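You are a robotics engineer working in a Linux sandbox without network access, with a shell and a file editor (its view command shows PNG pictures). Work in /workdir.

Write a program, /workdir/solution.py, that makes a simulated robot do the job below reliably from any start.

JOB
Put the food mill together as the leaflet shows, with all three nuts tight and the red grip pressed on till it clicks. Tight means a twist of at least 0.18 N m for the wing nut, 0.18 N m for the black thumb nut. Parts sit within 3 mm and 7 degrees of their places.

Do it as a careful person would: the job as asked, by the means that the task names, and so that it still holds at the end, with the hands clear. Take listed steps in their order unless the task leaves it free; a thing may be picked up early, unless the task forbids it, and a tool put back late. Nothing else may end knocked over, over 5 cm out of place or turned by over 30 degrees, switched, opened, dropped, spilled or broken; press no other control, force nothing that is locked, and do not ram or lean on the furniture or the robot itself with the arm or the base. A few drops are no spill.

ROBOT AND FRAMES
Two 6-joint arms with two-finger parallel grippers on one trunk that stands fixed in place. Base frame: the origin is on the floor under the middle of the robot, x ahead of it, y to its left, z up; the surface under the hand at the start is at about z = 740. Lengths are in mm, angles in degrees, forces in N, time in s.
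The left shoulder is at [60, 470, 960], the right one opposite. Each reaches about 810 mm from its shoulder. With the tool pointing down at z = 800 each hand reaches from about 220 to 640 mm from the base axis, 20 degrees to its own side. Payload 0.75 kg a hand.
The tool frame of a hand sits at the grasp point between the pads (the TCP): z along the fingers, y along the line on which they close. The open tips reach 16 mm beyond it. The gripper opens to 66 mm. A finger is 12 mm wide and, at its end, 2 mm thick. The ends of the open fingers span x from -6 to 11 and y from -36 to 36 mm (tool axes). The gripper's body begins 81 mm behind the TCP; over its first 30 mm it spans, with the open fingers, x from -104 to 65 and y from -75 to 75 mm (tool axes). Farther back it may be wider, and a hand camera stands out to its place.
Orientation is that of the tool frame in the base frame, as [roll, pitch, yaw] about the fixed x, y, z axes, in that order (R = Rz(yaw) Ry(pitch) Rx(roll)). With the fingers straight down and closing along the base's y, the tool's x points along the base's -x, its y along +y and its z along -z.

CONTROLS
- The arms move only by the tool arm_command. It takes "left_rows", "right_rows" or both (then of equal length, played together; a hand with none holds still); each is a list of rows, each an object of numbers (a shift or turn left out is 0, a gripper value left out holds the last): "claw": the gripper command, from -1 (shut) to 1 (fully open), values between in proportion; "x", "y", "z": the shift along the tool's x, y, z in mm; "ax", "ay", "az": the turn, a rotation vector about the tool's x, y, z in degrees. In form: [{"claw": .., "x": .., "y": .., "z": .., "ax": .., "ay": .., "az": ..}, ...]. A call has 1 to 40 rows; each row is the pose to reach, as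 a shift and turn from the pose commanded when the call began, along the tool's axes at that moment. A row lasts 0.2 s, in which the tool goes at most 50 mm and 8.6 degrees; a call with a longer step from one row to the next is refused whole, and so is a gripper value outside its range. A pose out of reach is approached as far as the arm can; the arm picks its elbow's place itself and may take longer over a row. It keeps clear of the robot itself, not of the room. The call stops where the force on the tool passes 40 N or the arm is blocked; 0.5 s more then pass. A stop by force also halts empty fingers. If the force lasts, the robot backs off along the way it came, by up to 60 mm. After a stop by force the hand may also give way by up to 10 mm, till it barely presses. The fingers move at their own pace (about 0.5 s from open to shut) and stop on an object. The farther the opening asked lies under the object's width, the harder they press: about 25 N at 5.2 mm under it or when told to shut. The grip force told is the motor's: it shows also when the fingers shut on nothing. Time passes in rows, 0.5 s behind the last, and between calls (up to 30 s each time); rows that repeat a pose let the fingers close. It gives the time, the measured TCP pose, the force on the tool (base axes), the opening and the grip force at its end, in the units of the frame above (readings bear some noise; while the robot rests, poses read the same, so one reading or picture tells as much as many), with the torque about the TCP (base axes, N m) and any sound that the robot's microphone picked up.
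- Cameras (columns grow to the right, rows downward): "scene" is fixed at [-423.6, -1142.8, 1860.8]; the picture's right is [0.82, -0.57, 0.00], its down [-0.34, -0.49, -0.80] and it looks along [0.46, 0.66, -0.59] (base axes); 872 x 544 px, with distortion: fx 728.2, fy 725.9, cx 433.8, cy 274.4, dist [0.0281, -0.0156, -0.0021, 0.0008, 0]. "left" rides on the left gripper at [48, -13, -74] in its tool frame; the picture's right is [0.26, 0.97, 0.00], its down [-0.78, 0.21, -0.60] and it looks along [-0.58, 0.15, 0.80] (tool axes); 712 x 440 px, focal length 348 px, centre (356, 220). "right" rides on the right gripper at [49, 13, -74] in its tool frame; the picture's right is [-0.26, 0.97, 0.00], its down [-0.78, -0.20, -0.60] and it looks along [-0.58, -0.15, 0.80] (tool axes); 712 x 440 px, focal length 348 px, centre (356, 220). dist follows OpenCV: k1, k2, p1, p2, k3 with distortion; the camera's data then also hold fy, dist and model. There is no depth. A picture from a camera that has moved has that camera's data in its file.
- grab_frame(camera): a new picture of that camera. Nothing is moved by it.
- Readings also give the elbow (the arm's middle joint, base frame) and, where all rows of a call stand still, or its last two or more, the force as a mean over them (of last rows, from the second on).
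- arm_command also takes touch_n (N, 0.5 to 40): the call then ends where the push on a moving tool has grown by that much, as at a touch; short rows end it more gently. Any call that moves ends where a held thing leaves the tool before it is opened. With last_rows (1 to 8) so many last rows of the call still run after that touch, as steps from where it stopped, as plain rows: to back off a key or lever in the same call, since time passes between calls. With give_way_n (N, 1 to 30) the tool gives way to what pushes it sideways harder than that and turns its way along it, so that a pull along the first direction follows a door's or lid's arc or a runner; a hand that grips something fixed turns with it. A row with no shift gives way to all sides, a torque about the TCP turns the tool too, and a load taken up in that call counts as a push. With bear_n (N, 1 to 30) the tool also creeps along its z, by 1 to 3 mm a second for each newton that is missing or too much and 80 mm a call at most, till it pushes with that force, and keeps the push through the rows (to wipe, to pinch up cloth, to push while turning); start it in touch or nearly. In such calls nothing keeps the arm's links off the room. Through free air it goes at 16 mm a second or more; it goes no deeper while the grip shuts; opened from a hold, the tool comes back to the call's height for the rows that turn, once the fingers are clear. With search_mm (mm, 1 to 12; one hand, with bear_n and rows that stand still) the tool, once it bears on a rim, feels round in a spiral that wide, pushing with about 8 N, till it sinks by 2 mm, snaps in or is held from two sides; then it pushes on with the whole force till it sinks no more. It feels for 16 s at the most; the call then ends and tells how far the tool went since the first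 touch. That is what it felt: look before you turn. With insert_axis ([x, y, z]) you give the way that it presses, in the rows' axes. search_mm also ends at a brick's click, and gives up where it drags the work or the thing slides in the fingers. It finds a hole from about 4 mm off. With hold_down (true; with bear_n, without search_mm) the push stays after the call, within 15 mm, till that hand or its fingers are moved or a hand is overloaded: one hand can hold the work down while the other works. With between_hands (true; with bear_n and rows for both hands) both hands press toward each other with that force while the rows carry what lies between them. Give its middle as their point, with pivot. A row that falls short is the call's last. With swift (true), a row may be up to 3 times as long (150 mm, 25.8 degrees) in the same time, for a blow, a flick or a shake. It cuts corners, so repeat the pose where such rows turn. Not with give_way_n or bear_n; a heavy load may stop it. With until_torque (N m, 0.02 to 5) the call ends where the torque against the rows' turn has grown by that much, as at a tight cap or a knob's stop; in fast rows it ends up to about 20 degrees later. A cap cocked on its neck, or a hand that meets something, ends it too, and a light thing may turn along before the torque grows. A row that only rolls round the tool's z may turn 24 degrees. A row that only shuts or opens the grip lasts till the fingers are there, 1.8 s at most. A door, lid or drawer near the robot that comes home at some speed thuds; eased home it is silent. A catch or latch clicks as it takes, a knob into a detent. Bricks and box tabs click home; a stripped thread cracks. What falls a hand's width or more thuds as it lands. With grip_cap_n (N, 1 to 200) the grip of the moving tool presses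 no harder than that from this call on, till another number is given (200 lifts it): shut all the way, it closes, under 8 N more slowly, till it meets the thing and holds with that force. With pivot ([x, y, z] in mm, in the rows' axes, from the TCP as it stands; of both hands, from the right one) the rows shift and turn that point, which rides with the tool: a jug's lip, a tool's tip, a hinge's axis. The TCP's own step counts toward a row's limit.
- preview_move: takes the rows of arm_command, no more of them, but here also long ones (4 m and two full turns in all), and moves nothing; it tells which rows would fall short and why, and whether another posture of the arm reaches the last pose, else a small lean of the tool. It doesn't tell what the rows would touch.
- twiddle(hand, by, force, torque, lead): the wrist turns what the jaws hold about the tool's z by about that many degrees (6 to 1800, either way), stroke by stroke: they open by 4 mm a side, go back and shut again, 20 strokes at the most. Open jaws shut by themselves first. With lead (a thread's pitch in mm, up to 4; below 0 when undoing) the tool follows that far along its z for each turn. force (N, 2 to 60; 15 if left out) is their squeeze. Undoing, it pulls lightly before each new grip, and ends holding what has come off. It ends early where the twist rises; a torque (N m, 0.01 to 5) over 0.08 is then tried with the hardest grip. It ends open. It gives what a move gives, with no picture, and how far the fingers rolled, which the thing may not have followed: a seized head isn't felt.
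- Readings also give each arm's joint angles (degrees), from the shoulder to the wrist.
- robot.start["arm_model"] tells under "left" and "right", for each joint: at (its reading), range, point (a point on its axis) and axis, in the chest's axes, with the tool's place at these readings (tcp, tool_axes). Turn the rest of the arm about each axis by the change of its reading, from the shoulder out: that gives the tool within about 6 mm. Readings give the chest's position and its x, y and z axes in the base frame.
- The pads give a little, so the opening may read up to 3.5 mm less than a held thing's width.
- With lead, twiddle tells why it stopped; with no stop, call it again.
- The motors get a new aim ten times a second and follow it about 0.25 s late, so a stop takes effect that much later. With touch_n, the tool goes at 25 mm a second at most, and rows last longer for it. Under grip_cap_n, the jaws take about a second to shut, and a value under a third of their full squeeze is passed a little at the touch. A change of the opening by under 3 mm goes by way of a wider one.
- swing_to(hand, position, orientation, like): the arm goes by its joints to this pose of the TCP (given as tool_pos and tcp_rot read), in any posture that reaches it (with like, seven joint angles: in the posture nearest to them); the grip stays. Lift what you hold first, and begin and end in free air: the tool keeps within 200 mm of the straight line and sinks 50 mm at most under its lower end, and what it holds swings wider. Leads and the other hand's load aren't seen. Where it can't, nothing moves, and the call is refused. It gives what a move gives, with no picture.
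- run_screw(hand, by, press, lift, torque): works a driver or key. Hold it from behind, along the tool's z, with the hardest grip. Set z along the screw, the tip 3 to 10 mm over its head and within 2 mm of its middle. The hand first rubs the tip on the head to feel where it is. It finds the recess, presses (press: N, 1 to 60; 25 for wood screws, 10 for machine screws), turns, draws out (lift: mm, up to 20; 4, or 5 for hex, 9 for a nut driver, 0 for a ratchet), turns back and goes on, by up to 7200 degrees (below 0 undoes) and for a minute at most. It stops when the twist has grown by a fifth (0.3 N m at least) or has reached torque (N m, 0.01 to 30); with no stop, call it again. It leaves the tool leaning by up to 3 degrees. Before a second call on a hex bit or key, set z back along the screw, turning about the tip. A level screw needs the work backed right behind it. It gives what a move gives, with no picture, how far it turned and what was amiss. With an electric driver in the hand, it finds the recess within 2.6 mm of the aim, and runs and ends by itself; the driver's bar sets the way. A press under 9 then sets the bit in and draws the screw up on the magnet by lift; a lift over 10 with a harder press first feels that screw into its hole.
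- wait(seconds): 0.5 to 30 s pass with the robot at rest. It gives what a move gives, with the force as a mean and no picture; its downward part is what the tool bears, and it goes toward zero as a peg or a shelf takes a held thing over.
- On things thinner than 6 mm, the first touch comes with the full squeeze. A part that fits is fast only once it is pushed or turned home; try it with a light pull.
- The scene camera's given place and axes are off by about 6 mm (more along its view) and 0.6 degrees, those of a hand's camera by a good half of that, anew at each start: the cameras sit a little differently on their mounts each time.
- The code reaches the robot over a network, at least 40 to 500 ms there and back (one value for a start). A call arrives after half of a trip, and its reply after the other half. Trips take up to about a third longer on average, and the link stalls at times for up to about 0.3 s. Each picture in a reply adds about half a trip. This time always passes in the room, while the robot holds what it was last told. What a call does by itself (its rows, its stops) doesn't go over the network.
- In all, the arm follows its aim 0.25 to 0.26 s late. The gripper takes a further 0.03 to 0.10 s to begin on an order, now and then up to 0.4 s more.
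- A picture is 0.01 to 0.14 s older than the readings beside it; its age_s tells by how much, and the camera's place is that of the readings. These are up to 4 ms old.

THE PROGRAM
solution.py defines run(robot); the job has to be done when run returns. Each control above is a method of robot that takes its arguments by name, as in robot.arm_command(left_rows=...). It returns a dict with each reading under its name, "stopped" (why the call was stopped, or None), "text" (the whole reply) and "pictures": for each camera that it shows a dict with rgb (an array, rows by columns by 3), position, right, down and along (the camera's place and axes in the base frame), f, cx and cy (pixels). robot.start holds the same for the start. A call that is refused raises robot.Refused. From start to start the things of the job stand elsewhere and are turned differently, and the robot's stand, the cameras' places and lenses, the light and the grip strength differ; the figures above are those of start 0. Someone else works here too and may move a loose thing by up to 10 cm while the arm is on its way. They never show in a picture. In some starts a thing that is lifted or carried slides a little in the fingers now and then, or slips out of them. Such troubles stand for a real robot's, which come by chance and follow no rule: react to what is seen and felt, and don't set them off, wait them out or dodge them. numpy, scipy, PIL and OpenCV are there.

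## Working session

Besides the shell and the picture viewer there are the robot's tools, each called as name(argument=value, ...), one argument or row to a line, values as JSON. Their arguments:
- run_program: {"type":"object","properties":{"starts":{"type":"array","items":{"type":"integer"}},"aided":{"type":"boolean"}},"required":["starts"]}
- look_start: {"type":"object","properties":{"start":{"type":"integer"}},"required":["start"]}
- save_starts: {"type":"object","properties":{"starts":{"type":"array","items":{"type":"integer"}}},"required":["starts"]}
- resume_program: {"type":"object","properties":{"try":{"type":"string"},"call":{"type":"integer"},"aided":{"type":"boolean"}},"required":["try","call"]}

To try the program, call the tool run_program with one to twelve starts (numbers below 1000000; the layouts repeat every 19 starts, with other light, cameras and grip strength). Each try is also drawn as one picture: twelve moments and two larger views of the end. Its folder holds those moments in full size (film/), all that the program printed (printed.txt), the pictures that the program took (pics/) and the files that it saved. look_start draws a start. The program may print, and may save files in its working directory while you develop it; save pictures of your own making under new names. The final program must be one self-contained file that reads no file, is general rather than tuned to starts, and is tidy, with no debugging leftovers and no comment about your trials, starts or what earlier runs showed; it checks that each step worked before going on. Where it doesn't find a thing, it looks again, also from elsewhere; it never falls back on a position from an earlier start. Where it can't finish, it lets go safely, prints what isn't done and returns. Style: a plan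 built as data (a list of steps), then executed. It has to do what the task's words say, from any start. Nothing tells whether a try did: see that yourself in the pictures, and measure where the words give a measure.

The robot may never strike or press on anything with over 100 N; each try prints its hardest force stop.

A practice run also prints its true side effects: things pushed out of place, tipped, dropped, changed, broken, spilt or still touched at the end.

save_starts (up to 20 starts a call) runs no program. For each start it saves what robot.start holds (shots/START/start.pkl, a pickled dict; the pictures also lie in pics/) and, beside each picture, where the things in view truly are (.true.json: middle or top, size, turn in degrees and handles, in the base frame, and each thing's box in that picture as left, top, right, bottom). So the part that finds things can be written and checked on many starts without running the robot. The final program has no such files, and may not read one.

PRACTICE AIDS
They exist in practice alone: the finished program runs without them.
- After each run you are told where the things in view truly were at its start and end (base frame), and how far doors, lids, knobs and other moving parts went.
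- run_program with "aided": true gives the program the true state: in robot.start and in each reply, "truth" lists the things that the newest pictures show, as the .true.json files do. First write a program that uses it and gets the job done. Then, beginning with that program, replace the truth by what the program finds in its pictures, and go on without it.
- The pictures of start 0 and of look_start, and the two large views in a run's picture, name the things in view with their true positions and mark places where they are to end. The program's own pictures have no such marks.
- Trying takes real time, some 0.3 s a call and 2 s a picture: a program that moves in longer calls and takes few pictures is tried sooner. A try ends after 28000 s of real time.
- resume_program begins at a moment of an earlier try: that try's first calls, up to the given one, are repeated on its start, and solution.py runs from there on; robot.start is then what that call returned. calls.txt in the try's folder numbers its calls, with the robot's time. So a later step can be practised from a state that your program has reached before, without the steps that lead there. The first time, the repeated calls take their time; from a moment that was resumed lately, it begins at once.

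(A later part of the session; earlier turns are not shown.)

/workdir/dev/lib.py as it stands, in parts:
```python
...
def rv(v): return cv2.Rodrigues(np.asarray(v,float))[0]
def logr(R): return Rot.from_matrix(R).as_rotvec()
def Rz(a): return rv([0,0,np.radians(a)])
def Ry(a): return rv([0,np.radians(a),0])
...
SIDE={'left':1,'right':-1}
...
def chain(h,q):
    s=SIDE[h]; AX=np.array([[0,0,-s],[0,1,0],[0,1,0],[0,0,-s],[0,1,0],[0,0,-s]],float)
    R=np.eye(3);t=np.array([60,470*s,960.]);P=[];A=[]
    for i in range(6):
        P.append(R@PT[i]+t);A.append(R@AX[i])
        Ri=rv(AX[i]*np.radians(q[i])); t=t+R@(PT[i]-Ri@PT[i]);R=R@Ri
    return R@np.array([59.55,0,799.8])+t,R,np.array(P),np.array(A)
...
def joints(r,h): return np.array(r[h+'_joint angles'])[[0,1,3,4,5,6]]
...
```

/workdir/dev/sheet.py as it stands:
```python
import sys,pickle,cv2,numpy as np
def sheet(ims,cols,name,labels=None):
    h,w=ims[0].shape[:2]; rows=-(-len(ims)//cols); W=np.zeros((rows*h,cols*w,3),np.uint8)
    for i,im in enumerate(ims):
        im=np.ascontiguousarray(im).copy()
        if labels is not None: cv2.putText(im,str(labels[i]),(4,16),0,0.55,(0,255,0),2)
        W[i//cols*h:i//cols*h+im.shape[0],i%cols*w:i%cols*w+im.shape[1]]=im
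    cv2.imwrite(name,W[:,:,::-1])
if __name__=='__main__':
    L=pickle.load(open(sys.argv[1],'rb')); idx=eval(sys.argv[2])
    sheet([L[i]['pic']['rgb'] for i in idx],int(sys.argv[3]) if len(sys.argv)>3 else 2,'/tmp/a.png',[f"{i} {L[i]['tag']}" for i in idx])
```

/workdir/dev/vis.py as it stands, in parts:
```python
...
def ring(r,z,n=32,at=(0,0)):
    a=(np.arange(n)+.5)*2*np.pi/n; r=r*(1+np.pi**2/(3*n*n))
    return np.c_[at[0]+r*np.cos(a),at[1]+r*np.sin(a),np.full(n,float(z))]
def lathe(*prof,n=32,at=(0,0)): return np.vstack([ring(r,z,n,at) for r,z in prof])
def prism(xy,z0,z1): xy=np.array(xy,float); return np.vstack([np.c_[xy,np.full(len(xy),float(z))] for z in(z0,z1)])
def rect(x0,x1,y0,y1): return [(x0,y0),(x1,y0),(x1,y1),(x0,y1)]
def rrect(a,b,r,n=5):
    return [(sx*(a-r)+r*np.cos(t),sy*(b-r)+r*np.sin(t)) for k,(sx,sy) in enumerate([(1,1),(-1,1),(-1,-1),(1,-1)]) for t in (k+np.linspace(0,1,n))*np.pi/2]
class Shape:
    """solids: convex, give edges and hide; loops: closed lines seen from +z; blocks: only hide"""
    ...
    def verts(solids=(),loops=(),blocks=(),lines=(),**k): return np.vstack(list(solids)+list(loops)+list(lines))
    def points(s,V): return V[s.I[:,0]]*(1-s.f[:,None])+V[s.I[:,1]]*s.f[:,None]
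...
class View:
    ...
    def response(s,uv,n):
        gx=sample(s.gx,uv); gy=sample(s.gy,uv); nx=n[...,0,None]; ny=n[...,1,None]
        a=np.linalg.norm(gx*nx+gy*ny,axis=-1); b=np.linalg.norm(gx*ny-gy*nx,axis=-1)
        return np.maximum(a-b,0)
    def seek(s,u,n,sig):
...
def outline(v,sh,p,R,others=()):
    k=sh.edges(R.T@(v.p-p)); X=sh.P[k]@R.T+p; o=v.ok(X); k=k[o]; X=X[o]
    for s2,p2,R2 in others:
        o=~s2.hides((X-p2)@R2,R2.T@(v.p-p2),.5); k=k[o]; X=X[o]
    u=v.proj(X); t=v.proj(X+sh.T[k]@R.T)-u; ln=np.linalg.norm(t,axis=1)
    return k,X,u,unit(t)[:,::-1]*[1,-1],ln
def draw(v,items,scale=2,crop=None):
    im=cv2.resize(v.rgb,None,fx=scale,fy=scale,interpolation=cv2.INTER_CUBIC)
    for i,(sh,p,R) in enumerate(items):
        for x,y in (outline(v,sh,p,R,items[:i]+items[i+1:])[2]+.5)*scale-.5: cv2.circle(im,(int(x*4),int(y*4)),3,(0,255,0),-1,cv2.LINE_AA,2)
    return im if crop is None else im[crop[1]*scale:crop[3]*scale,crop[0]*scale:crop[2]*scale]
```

View /tmp/a.png

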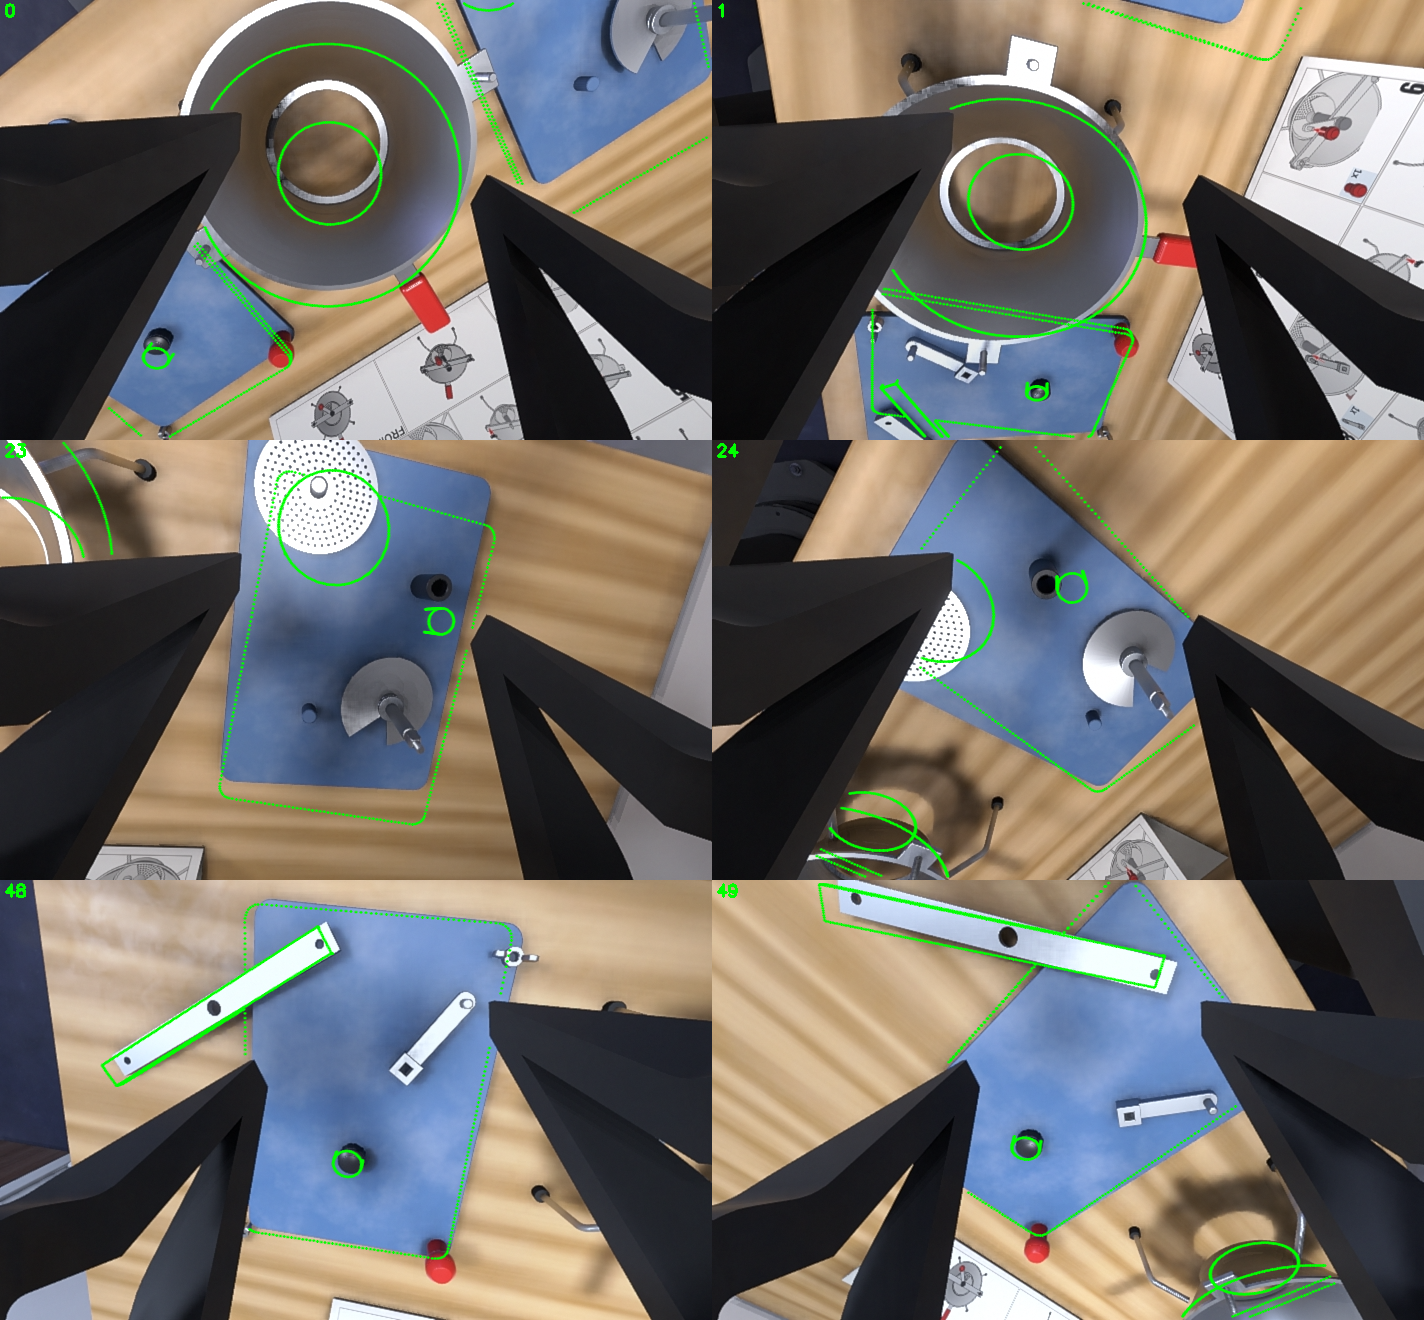

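```bash
cd /workdir; cat > dev/seed.py <<'EOF'
import sys; sys.path.insert(0,'/workdir/dev')
from vis import *
from scipy.optimize import least_squares
L=pickle.load(open('runs/003_start0/log.pkl','rb'))
TH=(452,-165,765);GR=(537,-69,783);W=(265,-67,759);SL=(352,427,791);PA=(465,413,851);BH=(334,-300,755)
C={0:[(TH,157,342),(GR,281,353),((561,265,749),538,187),((551,-55,749),297,331)],
1:[(TH,328,389),(GR,415,347),(W,163,327),((561,265,749),536,25)],
23:[((290,323,768),318,47),(SL,440,147),(PA,420,310),((561,265,749),219,341),((561,475,749),429,351),((251,475,749),492,38)],
24:[(SL,334,144),(PA,453,273),((561,265,749),386,351)],
48:[(TH,348,283),(GR,440,390),(W,515,77),(BH,213,128),((245,-271,749),256,18)],49:[(TH,315,269),(GR,325,370),(BH,296,57)]}
def cam(l,x):
    h=l['cam']; c=l['pic']; Rc=np.array([c['right'],c['down'],c['along']]).T; pc=c['position']
    q=joints(l['read'],h); p0,R0,P,A=chain(h,q)
    p1,R1,_,_=chain(h,q+x[:6]); D=R1@R0.T
    return p1+D@(pc-p0)+x[6:9], D@Rc, p1-p0+x[6:9], np.degrees(logr(D))
if __name__=='__main__':
  X={}
  for h in SIDE:
    def res(x):
        o=[]
        for i,cs in C.items():
            if L[i]['cam']!=h: continue
            p,R,_,_=cam(L[i],x)
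            for P,u,v in cs: Y=(P-p)@R; o+=list(Y[:2]/Y[2]*348.1+[356-u,220-v])
        return np.r_[o,x[:6]/2,x[6:]/5]
    s=least_squares(res,np.zeros(9)); print(h,s.x,s.fun[:-9]); X[h]=s.x
    for i in C:
        if L[i]['cam']==h: print(i,*cam(L[i],s.x)[2:])
  pickle.dump(X,open('/tmp/seed.pkl','wb'))
EOF
python3 dev/seed.py
```

```text
left [ 3.32 -0.99  2.2  -5.8  -5.16  0.26 -2.86 -1.   -3.37] [ 1.15  1.62  0.43  2.83  1.13  3.21  2.44  4.24  0.79  1.78  0.16 -0.9   1.01 -3.24 -9.71  0.41  2.74 -3.3  -0.34  0.57  0.83 -0.3  -0.8  -1.92 -5.27 -1.43
  2.94  2.47 -1.6  -1.4   3.8   3.7   2.04 -3.53]
0 [ -2.54 -13.94  -9.67] [ 0.63 -7.05 -2.67]
1 [  0.99 -12.43  -4.92] [ 1.2  -6.76 -4.76]
23 [  0.91  -3.33 -15.52] [ 4.23 -5.66 -3.82]
24 [ 6.85 -0.3  -7.39] [ 4.11 -4.94 -5.99]
right [ 1.09  0.5  -1.32 -1.12  0.68 -0.04 -0.05 -8.08 -2.19] [ 2.54 -0.93 -0.87  0.96 -1.27  0.3   1.49 -0.14 -2.   -0.82  1.28 -1.22 -1.4   1.18 -0.12  0.68]
48 [-1.14 -3.35 -0.29] [-0.63 -0.88  1.42]
49 [ 1.79 -2.89  1.18] [-0.67 -0.81  1.53]
```

```bash
cd /workdir; cat > dev/models.py <<'EOF'
from vis import *
def board(d): return dict(solids=[prism(rrect(105,155,d['r']),0,9)],spacing=5)
def hopper(d):
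    so=[]
    for s in(-1,1):
        so+=[prism(rect(-d['lw'],d['lw'],s*d['ro'],s*d['le']),d['lz']-d['lt'],d['lz']),lathe((d['sr'],d['lz']),(d['sr'],d['st']-1),(d['sr']-.8,d['st']),n=16,at=(0,s*d['sy']))]
    so+=[prism(rect(d['h0'],d['h1'],-d['hw'],d['hw']),d['hz0'],d['hz1'])]
    so+=[lathe((d['fr'],0),(d['fr'],d['fh']),n=16,at=(a*d['fx'],b*d['fy'])) for a in(-1,1) for b in(-1,1)]
    bl=[]
    for k in range(24):
        a=np.radians([15*k,15*k+15]); bl.append(np.array([[r*np.cos(t),r*np.sin(t),z] for t in a for r,z in((d['ri']+1,d['rz']-.5),(d['ro']-.5,d['rz']-.5),(d['bo']+2,d['bz']+1),(d['bo']+5,d['bz']-1))]))
    return dict(solids=so,loops=[ring(d['ro'],d['rz'],128),ring(d['ri'],d['rz'],128),ring(d['bo'],d['bz'],64),ring(d['bi'],d['bz'],64)],blocks=bl,spacing=2)
def disc(d): return dict(solids=[lathe((d['r'],0),(d['r'],d['t']),n=64),lathe((d['pr'],d['t']),(d['pr'],d['h']-1),(d['pr']-1,d['h']))])
def paddle(d):
    a=np.radians(np.linspace(d['a0'],d['a1'],50)); z=np.linspace(d['z0'],d['z1'],50); e=np.c_[np.cos(a),np.sin(a)]
    line=np.vstack([[*e[0]*12,z[0]],np.c_[e*d['r'],z],[*e[-1]*12,z[-1]]])
    return dict(solids=[lathe((d['hr'],0),(d['hr'],d['hh'])),lathe((d['sr'],d['hh']),(d['sr'],d['sh'])),prism(rect(-d['q'],d['q'],-d['q'],d['q']),d['sh'],d['qh'])@Rz(d['qa']).T,lathe((d['tr'],d['qh']),(d['tr'],d['h']-1),(d['tr']-.8,d['h']),n=16)],lines=[line])
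def sleeve(d): return dict(solids=[lathe((d['r'],0),(d['r'],d['h']))],loops=[ring(d['ri'],d['h'])])
def bar(d): return dict(solids=[prism(rect(-d['l'],d['l'],-d['w'],d['w']),0,d['t'])],loops=[ring(d['r'],d['t'])]+[ring(d['re'],d['t'],16,(s*d['e'],0)) for s in(-1,1)])
def crank(d):
    a=np.linspace(-np.pi/2,np.pi/2,9)
    return dict(solids=[prism(rect(-d['b'],d['b'],-d['b'],d['b']),0,d['bh']),prism([(d['b'],-d['w']),(d['b'],d['w'])]+list(np.c_[d['l']+d['w']*np.cos(a),d['w']*np.sin(a)]),0,d['t']),lathe((d['pr'],d['t']),(d['pr'],d['h']-1),(d['pr']-1,d['h']),n=16,at=(d['pl'],0))],loops=[prism(rect(-d['q'],d['q'],-d['q'],d['q']),0,d['bh'])[4:]])
def wing(d):
    pr=[(d['x%d'%i],d['z%d'%i]) for i in range(6)]
    return dict(solids=[lathe((d['r'],0),(d['rt'],d['h']),n=24)]+[np.array([[s*x,y*d['w'],z] for x,z in pr for y in(-1,1)]) for s in(-1,1)],loops=[ring(d['ri'],d['h'],16)],spacing=1)
def thumb(d): return dict(solids=[lathe((d['r0'],0),(d['r'],d['z1']),(d['r2'],d['h']))])
def grip(d): return dict(solids=[lathe((d['r0'],0),(d['r0'],d['z0'])),lathe((d['r0'],d['z0']),(d['r1'],d['z1']),(d['r2'],d['z2']),(d['r3'],d['h']))])
D=dict(board=dict(r=12),
hopper=dict(ro=98,ri=93,rz=112,bo=51,bi=44,bz=55,lw=13,le=118,lz=108,lt=4,sr=3,st=132,sy=106,h0=115,h1=175,hw=11,hz0=98,hz1=110,fr=7,fh=10,fx=80,fy=80),
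disc=dict(r=50,t=3,pr=6,h=19),
paddle=dict(r=46,a0=0,a1=300,z0=2,z1=14,hr=10,hh=24,sr=6,sh=76,q=4.5,qh=88,qa=0,tr=3,h=102),
sleeve=dict(r=11,h=42,ri=7),bar=dict(l=118,w=11,t=8,r=7,re=3.7,e=106),
crank=dict(b=10,bh=12,w=7,l=70,t=6,pr=3.5,h=24,pl=70,q=4.5),
wing=dict(r=7,rt=6.5,h=9,ri=3.3,w=1.8,x0=6,z0=2,x1=13,z1=6,x2=16,z2=12,x3=15,z3=17,x4=11,z4=16.5,x5=5.5,z5=9),
thumb=dict(r0=12.7,r=13,z1=14,r2=8,h=17),grip=dict(r0=9,z0=17,r1=14,z1=24,r2=14,z2=32,r3=9,h=38))
FN=dict(board=board,hopper=hopper,disc=disc,paddle=paddle,sleeve=sleeve,bar=bar,crank=crank,wing=wing,thumb=thumb,grip=grip)
EOF
cat > dev/ba.py <<'EOF'
from models import *
class BA:
    def __init__(s,views,bodies,D):
        s.v=views; s.b=bodies; s.D=D
        for v in views: v.p0=v.p.copy(); v.R0=v.R.copy(); v.sig=np.r_[[10]*3,np.radians([2]*3)]
        for b in bodies: b['p0']=b['p'].copy(); b['R0']=b['R'].copy()
        s.D0={k:dict(d) for k,d in D.items()}; s.build()
    def build(s): s.S={k:Shape(**FN[k](d)) for k,d in s.D.items()}
    def items(s): return [(s.S[b['k']],b['p'],b['R']) for b in s.b]
    def step(s,sig,free=(),only=None,movebodies=True,dsig=2):
        keys=[(k,n) for k in free for n in s.D[k]]; nv=6*len(s.v); nb=6*len(s.b); N=nv+nb+len(keys)
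        H=np.zeros((N,N)); g=np.zeros(N); dP={}
        for k in free:
            o=[]
            for n in s.D[k]: d=dict(s.D[k]); d[n]+=.01; o.append((s.S[k].points(Shape.verts(**FN[k](d)))-s.S[k].P)/.01)
            dP[k]=np.stack(o,-1)
        it=s.items(); s.stat={}
        for i,v in enumerate(s.v):
            for j,b in enumerate(s.b):
                if only and b['k'] not in only: continue
                k,X,u,n,ln=outline(v,*it[j],it[:j]+it[j+1:])
                if len(k)<3: continue
                e,q=v.seek(u,n,sig); w=q*np.minimum(ln,6)/3/(1+(e/(sig*.6))**2)**2/max(sig,1)**2
                Y=(X-v.p)@v.R; G=np.c_[n,-(n*Y[:,:2]).sum(1)/Y[:,2]]*v.f/Y[:,2:]@v.R.T
                J=[-G,-np.cross(X-v.p,G),G,np.cross(X-b['p'],G)]; idx=[*range(6*i,6*i+6),*range(nv+6*j,nv+6*j+6)]
                if b['k'] in free: J.append(np.einsum('ni,nik->nk',G@b['R'],dP[b['k']][k])); idx+=[nv+nb+m for m,kk in enumerate(keys) if kk[0]==b['k']]
                J=np.hstack(J); H[np.ix_(idx,idx)]+=J.T@(J*w[:,None]); g[idx]+=J.T@(w*e)
                s.stat[i,j]=(len(k),np.average((abs(e)<.7)*q,weights=ln+1e-6))
        for i,v in enumerate(s.v):
            a=np.arange(6*i,6*i+6); H[a,a]+=1/v.sig**2; g[a]-=np.r_[v.p-v.p0,logr(v.R@v.R0.T)]/v.sig**2
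        for j,b in enumerate(s.b):
            a=np.arange(6*j,6*j+6)+nv; H[a,a]+=1/b['sig']**2+(0 if movebodies else 1e12); g[a]-=np.r_[b['p']-b['p0'],logr(b['R']@b['R0'].T)]/b['sig']**2
        for m,(k,n) in enumerate(keys): a=nv+nb+m; z=dsig*(10 if n in('a0','a1','qa') else 1); H[a,a]+=1/z**2; g[a]-=(s.D[k][n]-s.D0[k][n])/z**2
        x=np.linalg.solve(H,g); s.H=H
        for i,v in enumerate(s.v): v.p=v.p+x[6*i:6*i+3]; v.R=rv(x[6*i+3:6*i+6])@v.R
        for j,b in enumerate(s.b): a=nv+6*j; b['p']=b['p']+x[a:a+3]; b['R']=rv(x[a+3:a+6])@b['R']
        for m,(k,n) in enumerate(keys): s.D[k][n]+=x[nv+nb+m]
        if keys: s.build()
def body(k,p,yaw,sp=.3,sa=.3,tilt=0,sz=.02,st=.01):
    return dict(k=k,p=np.array(p,float),R=Rz(yaw)@Ry(tilt),sig=np.r_[sp,sp,sz,np.radians([st,st,sa])])
EOF
cat > dev/ba1.py <<'EOF'
import sys; sys.path.insert(0,'/workdir/dev')
from ba import *
from sheet import sheet
from seed import cam,L
masks=pickle.load(open('/tmp/masks0.pkl','rb')); X=pickle.load(open('/tmp/seed.pkl','rb'))
use=[i for i in range(len(L)) if i!=40]
V=[]
for i in use:
    l=L[i]; v=View(l['pic'],masks[l['cam']]); p,R,_,_=cam(l,X[l['cam']]); v.p=p; v.R=Rot.from_matrix(R).as_matrix(); V.append(v)
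B=[body('board',[398,-163,740],-89),body('board',[406,370,740],-90),body('hopper',[381,102,740],-3,sp=3),body('disc',[290,323,749],27),body('paddle',[465,413,749],11),body('sleeve',[352,427,749],28),
body('bar',[334,-300,747],-55,tilt=3.7,sz=1,st=1),body('crank',np.array([332,-114,749])-Rz(148)@[33.5,0,0],148,sp=1),body('wing',[564,-270,740],145,st=1,sz=.3),body('wing',[265,-67,749],90),body('thumb',[452,-165,749],0),body('grip',[537,-69,749],0)]
ba=BA(V,B,D)
# coarse turn search of each view
for v in V:
    o=[outline(v,*it,ba.items()[:j]+ba.items()[j+1:]) for j,it in enumerate(ba.items())]
    u=np.vstack([x[2] for x in o]); n=np.vstack([x[3] for x in o]); w=np.concatenate([x[4] for x in o]); st=max(1,len(u)//600); u,n,w=u[::st],n[::st],w[::st]
    Y=np.c_[(u-v.c)/v.f,np.ones(len(u))]; best=[]
    g=np.radians(np.arange(-4,4.1,.33))
    for a in g:
        for b in g:
            Z=Y@rv([a,b,0]); r=v.response((Z[:,:2]/Z[:,2:]*v.f+v.c)[None],n[None])[0]; best.append((np.average(r**2/(r**2+.03**2),weights=w),a,b))
    sc,a,b=max(best); v.R=v.R@rv([a,b,0])
for sig in (6,6,4,4,3,3): ba.step(sig,movebodies=False)
pickle.dump(([(v.p,v.R) for v in V],B,D,use),open('/tmp/ba1.pkl','wb'))
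idx=[0,3,7,9,15,17]
sheet([draw(V[i],ba.items(),1) for i in idx],2,'/tmp/a.png',idx)
EOF
time python3 dev/ba1.py
```

```text
real	0m23.997s
user	0m22.766s
sys	0m0.830s
```

View /tmp/a.png

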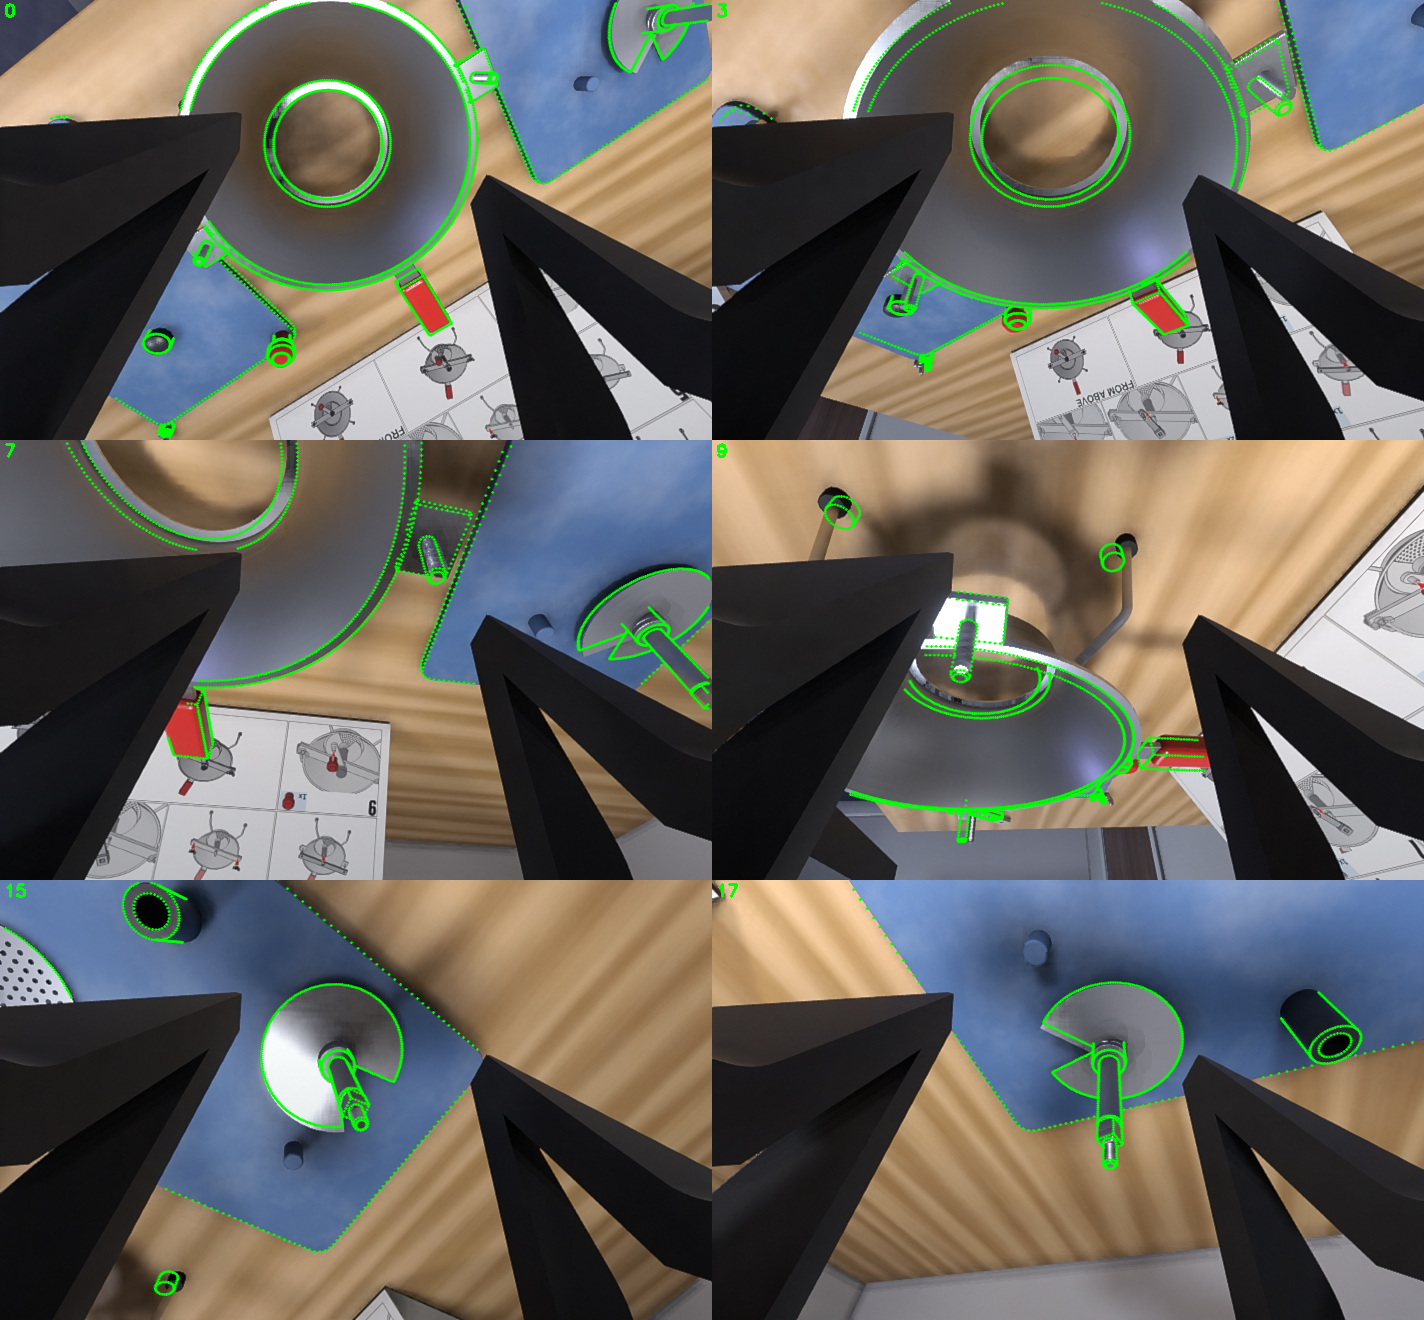

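```bash
cd /workdir; cat > dev/ba2.py <<'EOF'
import sys; sys.path.insert(0,'/workdir/dev')
from ba import *
from sheet import sheet
from seed import cam,L
masks=pickle.load(open('/tmp/masks0.pkl','rb')); X=pickle.load(open('/tmp/seed.pkl','rb'))
P,B,_,use=pickle.load(open('/tmp/ba1.pkl','rb'))
V=[]
for i in use:
    l=L[i]; v=View(l['pic'],masks[l['cam']]); p,R,_,_=cam(l,X[l['cam']]); v.p=p; v.R=Rot.from_matrix(R).as_matrix(); V.append(v)
D['hopper'].update(bo=48.5,bi=42.5,fx=85,fy=85,ro=97,ri=92)
ba=BA(V,B,D)
for v,(p,R) in zip(V,P): v.p,v.R=p,R
def quality(i): return np.mean([q for (a,j),(n,q) in ba.stat.items() if a==i for _ in range(n)])
def retry():
    for i,v in enumerate(V):
        one=BA([v],B,D) if False else None
for sig in (6,6,5,4,4,3,3,2,2,2): ba.step(sig,free=['hopper','board','paddle'])
# re-seed each view from random starts and keep the best
rng=np.random.default_rng(0)
for i,v in enumerate(V):
    q0=quality(i)
    if q0>.5: continue
    keep=(v.p0,v.R0,v.sig); one=BA([v],[dict(b) for b in B],D); v.p0,v.R0,v.sig=keep; best=(q0,v.p,v.R)
    for t in range(4):
        v.p=v.p0+rng.normal(0,3,3); v.R=rv(rng.normal(0,.015,3))@v.R0
        for sig in(12,8,6,4,3,2,2): one.step(sig,movebodies=False)
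        q=np.mean([q for (a,j),(n,q) in one.stat.items() for _ in range(n)])
        if q>best[0]: best=(q,v.p,v.R)
    print(use[i],q0,best[0]); v.p,v.R=best[1:]
for sig in (4,3,3,2,2,2,1.5,1.5,1.5,1.5,1.2,1.2): ba.step(sig,free=list(D))
for k,d in D.items(): print(k,{n:round(float(x),2) for n,x in d.items()})
for b in B: print(b['k'],b['p'],eul(b['R']))
print([(use[i],round(float(quality(i)),2)) for i in range(len(V))])
C=np.linalg.inv(ba.H)
pickle.dump(([(v.p,v.R) for v in V],B,D,use,[C[6*i:6*i+6,6*i:6*i+6] for i in range(len(V))],[quality(i) for i in range(len(V))]),open('/tmp/ba2.pkl','wb'))
idx=[3,9,8,44]
sheet([draw(V[i],ba.items(),1) for i in idx],2,'/tmp/a.png',idx)
EOF
time python3 dev/ba2.py
```

```text
3 0.2353044734759985 0.29223568861694166
4 0.24172568500127356 0.24172568500127356
5 0.42166749895654343 0.42166749895654343
6 0.2707708689051549 0.2707708689051549
7 0.44987509351313076 0.44987509351313076
9 0.24883357864233419 0.4640618308880588
13 0.2650395070411482 0.381878225307372
30 0.39866633468886187 0.39866633468886187
32 0.42680877706622483 0.4335830975408125
33 0.4733048973546618 0.4733048973546618
34 0.34231696661566 0.34231696661566
35 0.3822093697534656 0.3822093697534656
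36 0.43103794374503873 0.43103794374503873
37 0.40294008876476467 0.46937491059290537
38 0.38983171355566426 0.4293373255576789
39 0.41361136684383903 0.41361136684383903
42 0.4751534614555565 0.48688501857873784
44 0.4737268626468923 0.48676722044941384
47 0.387314202583514 0.5450900180813945
board {'r': 13.59}
hopper {'ro': 98.11, 'ri': 93.34, 'rz': 112.75, 'bo': 47.96, 'bi': 46.18, 'bz': 52.23, 'lw': 12.56, 'le': 117.8, 'lz': 112.32, 'lt': 3.21, 'sr': 2.81, 'st': 132.82, 'sy': 106.03, 'h0': 117.04, 'h1': 173.07, 'hw': 10.3, 'hz0': 98.94, 'hz1': 110.16, 'fr': 6.56, 'fh': 8.97, 'fx': 85.16, 'fy': 84.56}
disc {'r': 50.21, 't': 3.65, 'pr': 6.87, 'h': 19.52}
paddle {'r': 46.43, 'a0': -0.87, 'a1': 303.01, 'z0': 0.21, 'z1': 20.19, 'hr': 12.04, 'hh': 22.3, 'sr': 5.82, 'sh': 76.97, 'q': 3.9, 'qh': 90.02, 'qa': 1.21, 'tr': 2.77, 'h': 102.19}
sleeve {'r': 10.79, 'h': 42.38, 'ri': 6.51}
bar {'l': 118.41, 'w': 11.14, 't': 7.55, 'r': 6.47, 're': 3.48, 'e': 106.24}
crank {'b': 9.89, 'bh': 14.39, 'w': 7.78, 'l': 69.03, 't': 8.32, 'pr': 3.67, 'h': 24.75, 'pl': 68.22, 'q': 4.36}
wing {'r': 6.47, 'rt': 7.03, 'h': 8.49, 'ri': 3.26, 'w': 1.83, 'x0': 7.48, 'z0': 0.81, 'x1': 14.41, 'z1': 6.84, 'x2': 16.05, 'z2': 10.16, 'x3': 15.23, 'z3': 16.5, 'x4': 9.26, 'z4': 17.11, 'x5': 5.13, 'z5': 9.12}
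thumb {'r0': 12.88, 'r': 12.12, 'z1': 14.57, 'r2': 8.45, 'h': 16.98}
grip {'r0': 9.47, 'z0': 16.93, 'r1': 13.21, 'z1': 23.8, 'r2': 13.55, 'z2': 31.16, 'r3': 8.92, 'h': 38.54}
board [ 398.07 -162.8   740.  ] [ -0.    -0.   -88.84]
board [405.91 370.28 739.99] [ -0.     0.01 -90.04]
hopper [381.01 102.18 740.01] [ 0.   -0.   -2.77]
disc [289.86 323.27 749.  ] [ 0.    0.   27.01]
paddle [465.14 413.26 749.  ] [-0. -0. 11.]
sleeve [351.88 427.25 749.  ] [-0.   -0.   28.01]
bar [ 334.3  -300.11  747.87] [  2.12   3.22 -55.33]
crank [ 360.22 -131.45  749.  ] [  0.     0.   148.16]
wing [ 563.63 -270.56  740.46] [ -0.5   -0.16 145.08]
wing [264.77 -67.19 749.  ] [ 0.   -0.   90.01]
thumb [ 452.19 -165.59  749.  ] [0. 0. 0.]
grip [537.12 -68.78 749.  ] [-0.  0. -0.]
[(0, 0.59), (1, 0.69), (2, 0.73), (3, 0.6), (4, 0.3), (5, 0.59), (6, 0.27), (7, 0.53), (8, 0.68), (9, 0.63), (10, 0.64), (11, 0.61), (12, 0.83), (13, 0.74), (14, 0.81), (15, 0.74), (16, 0.75), (17, 0.72), (18, 0.69), (19, 0.7), (20, 0.58), (21, 0.75), (22, 0.73), (23, 0.81), (24, 0.76), (25, 0.75), (26, 0.7), (27, 0.74), (28, 0.9), (29, 0.86), (30, 0.45), (31, 0.82), (32, 0.73), (33, 0.67), (34, 0.61), (35, 0.53), (36, 0.71), (37, 0.7), (38, 0.64), (39, 0.45), (41, 0.76), (42, 0.78), (43, 0.69), (44, 0.77), (45, 0.6), (46, 0.61), (47, 0.63), (48, 0.75), (49, 0.8), (50, 0.71)]
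real	1m8.509s
user	1m23.069s
sys	0m1.155s
```

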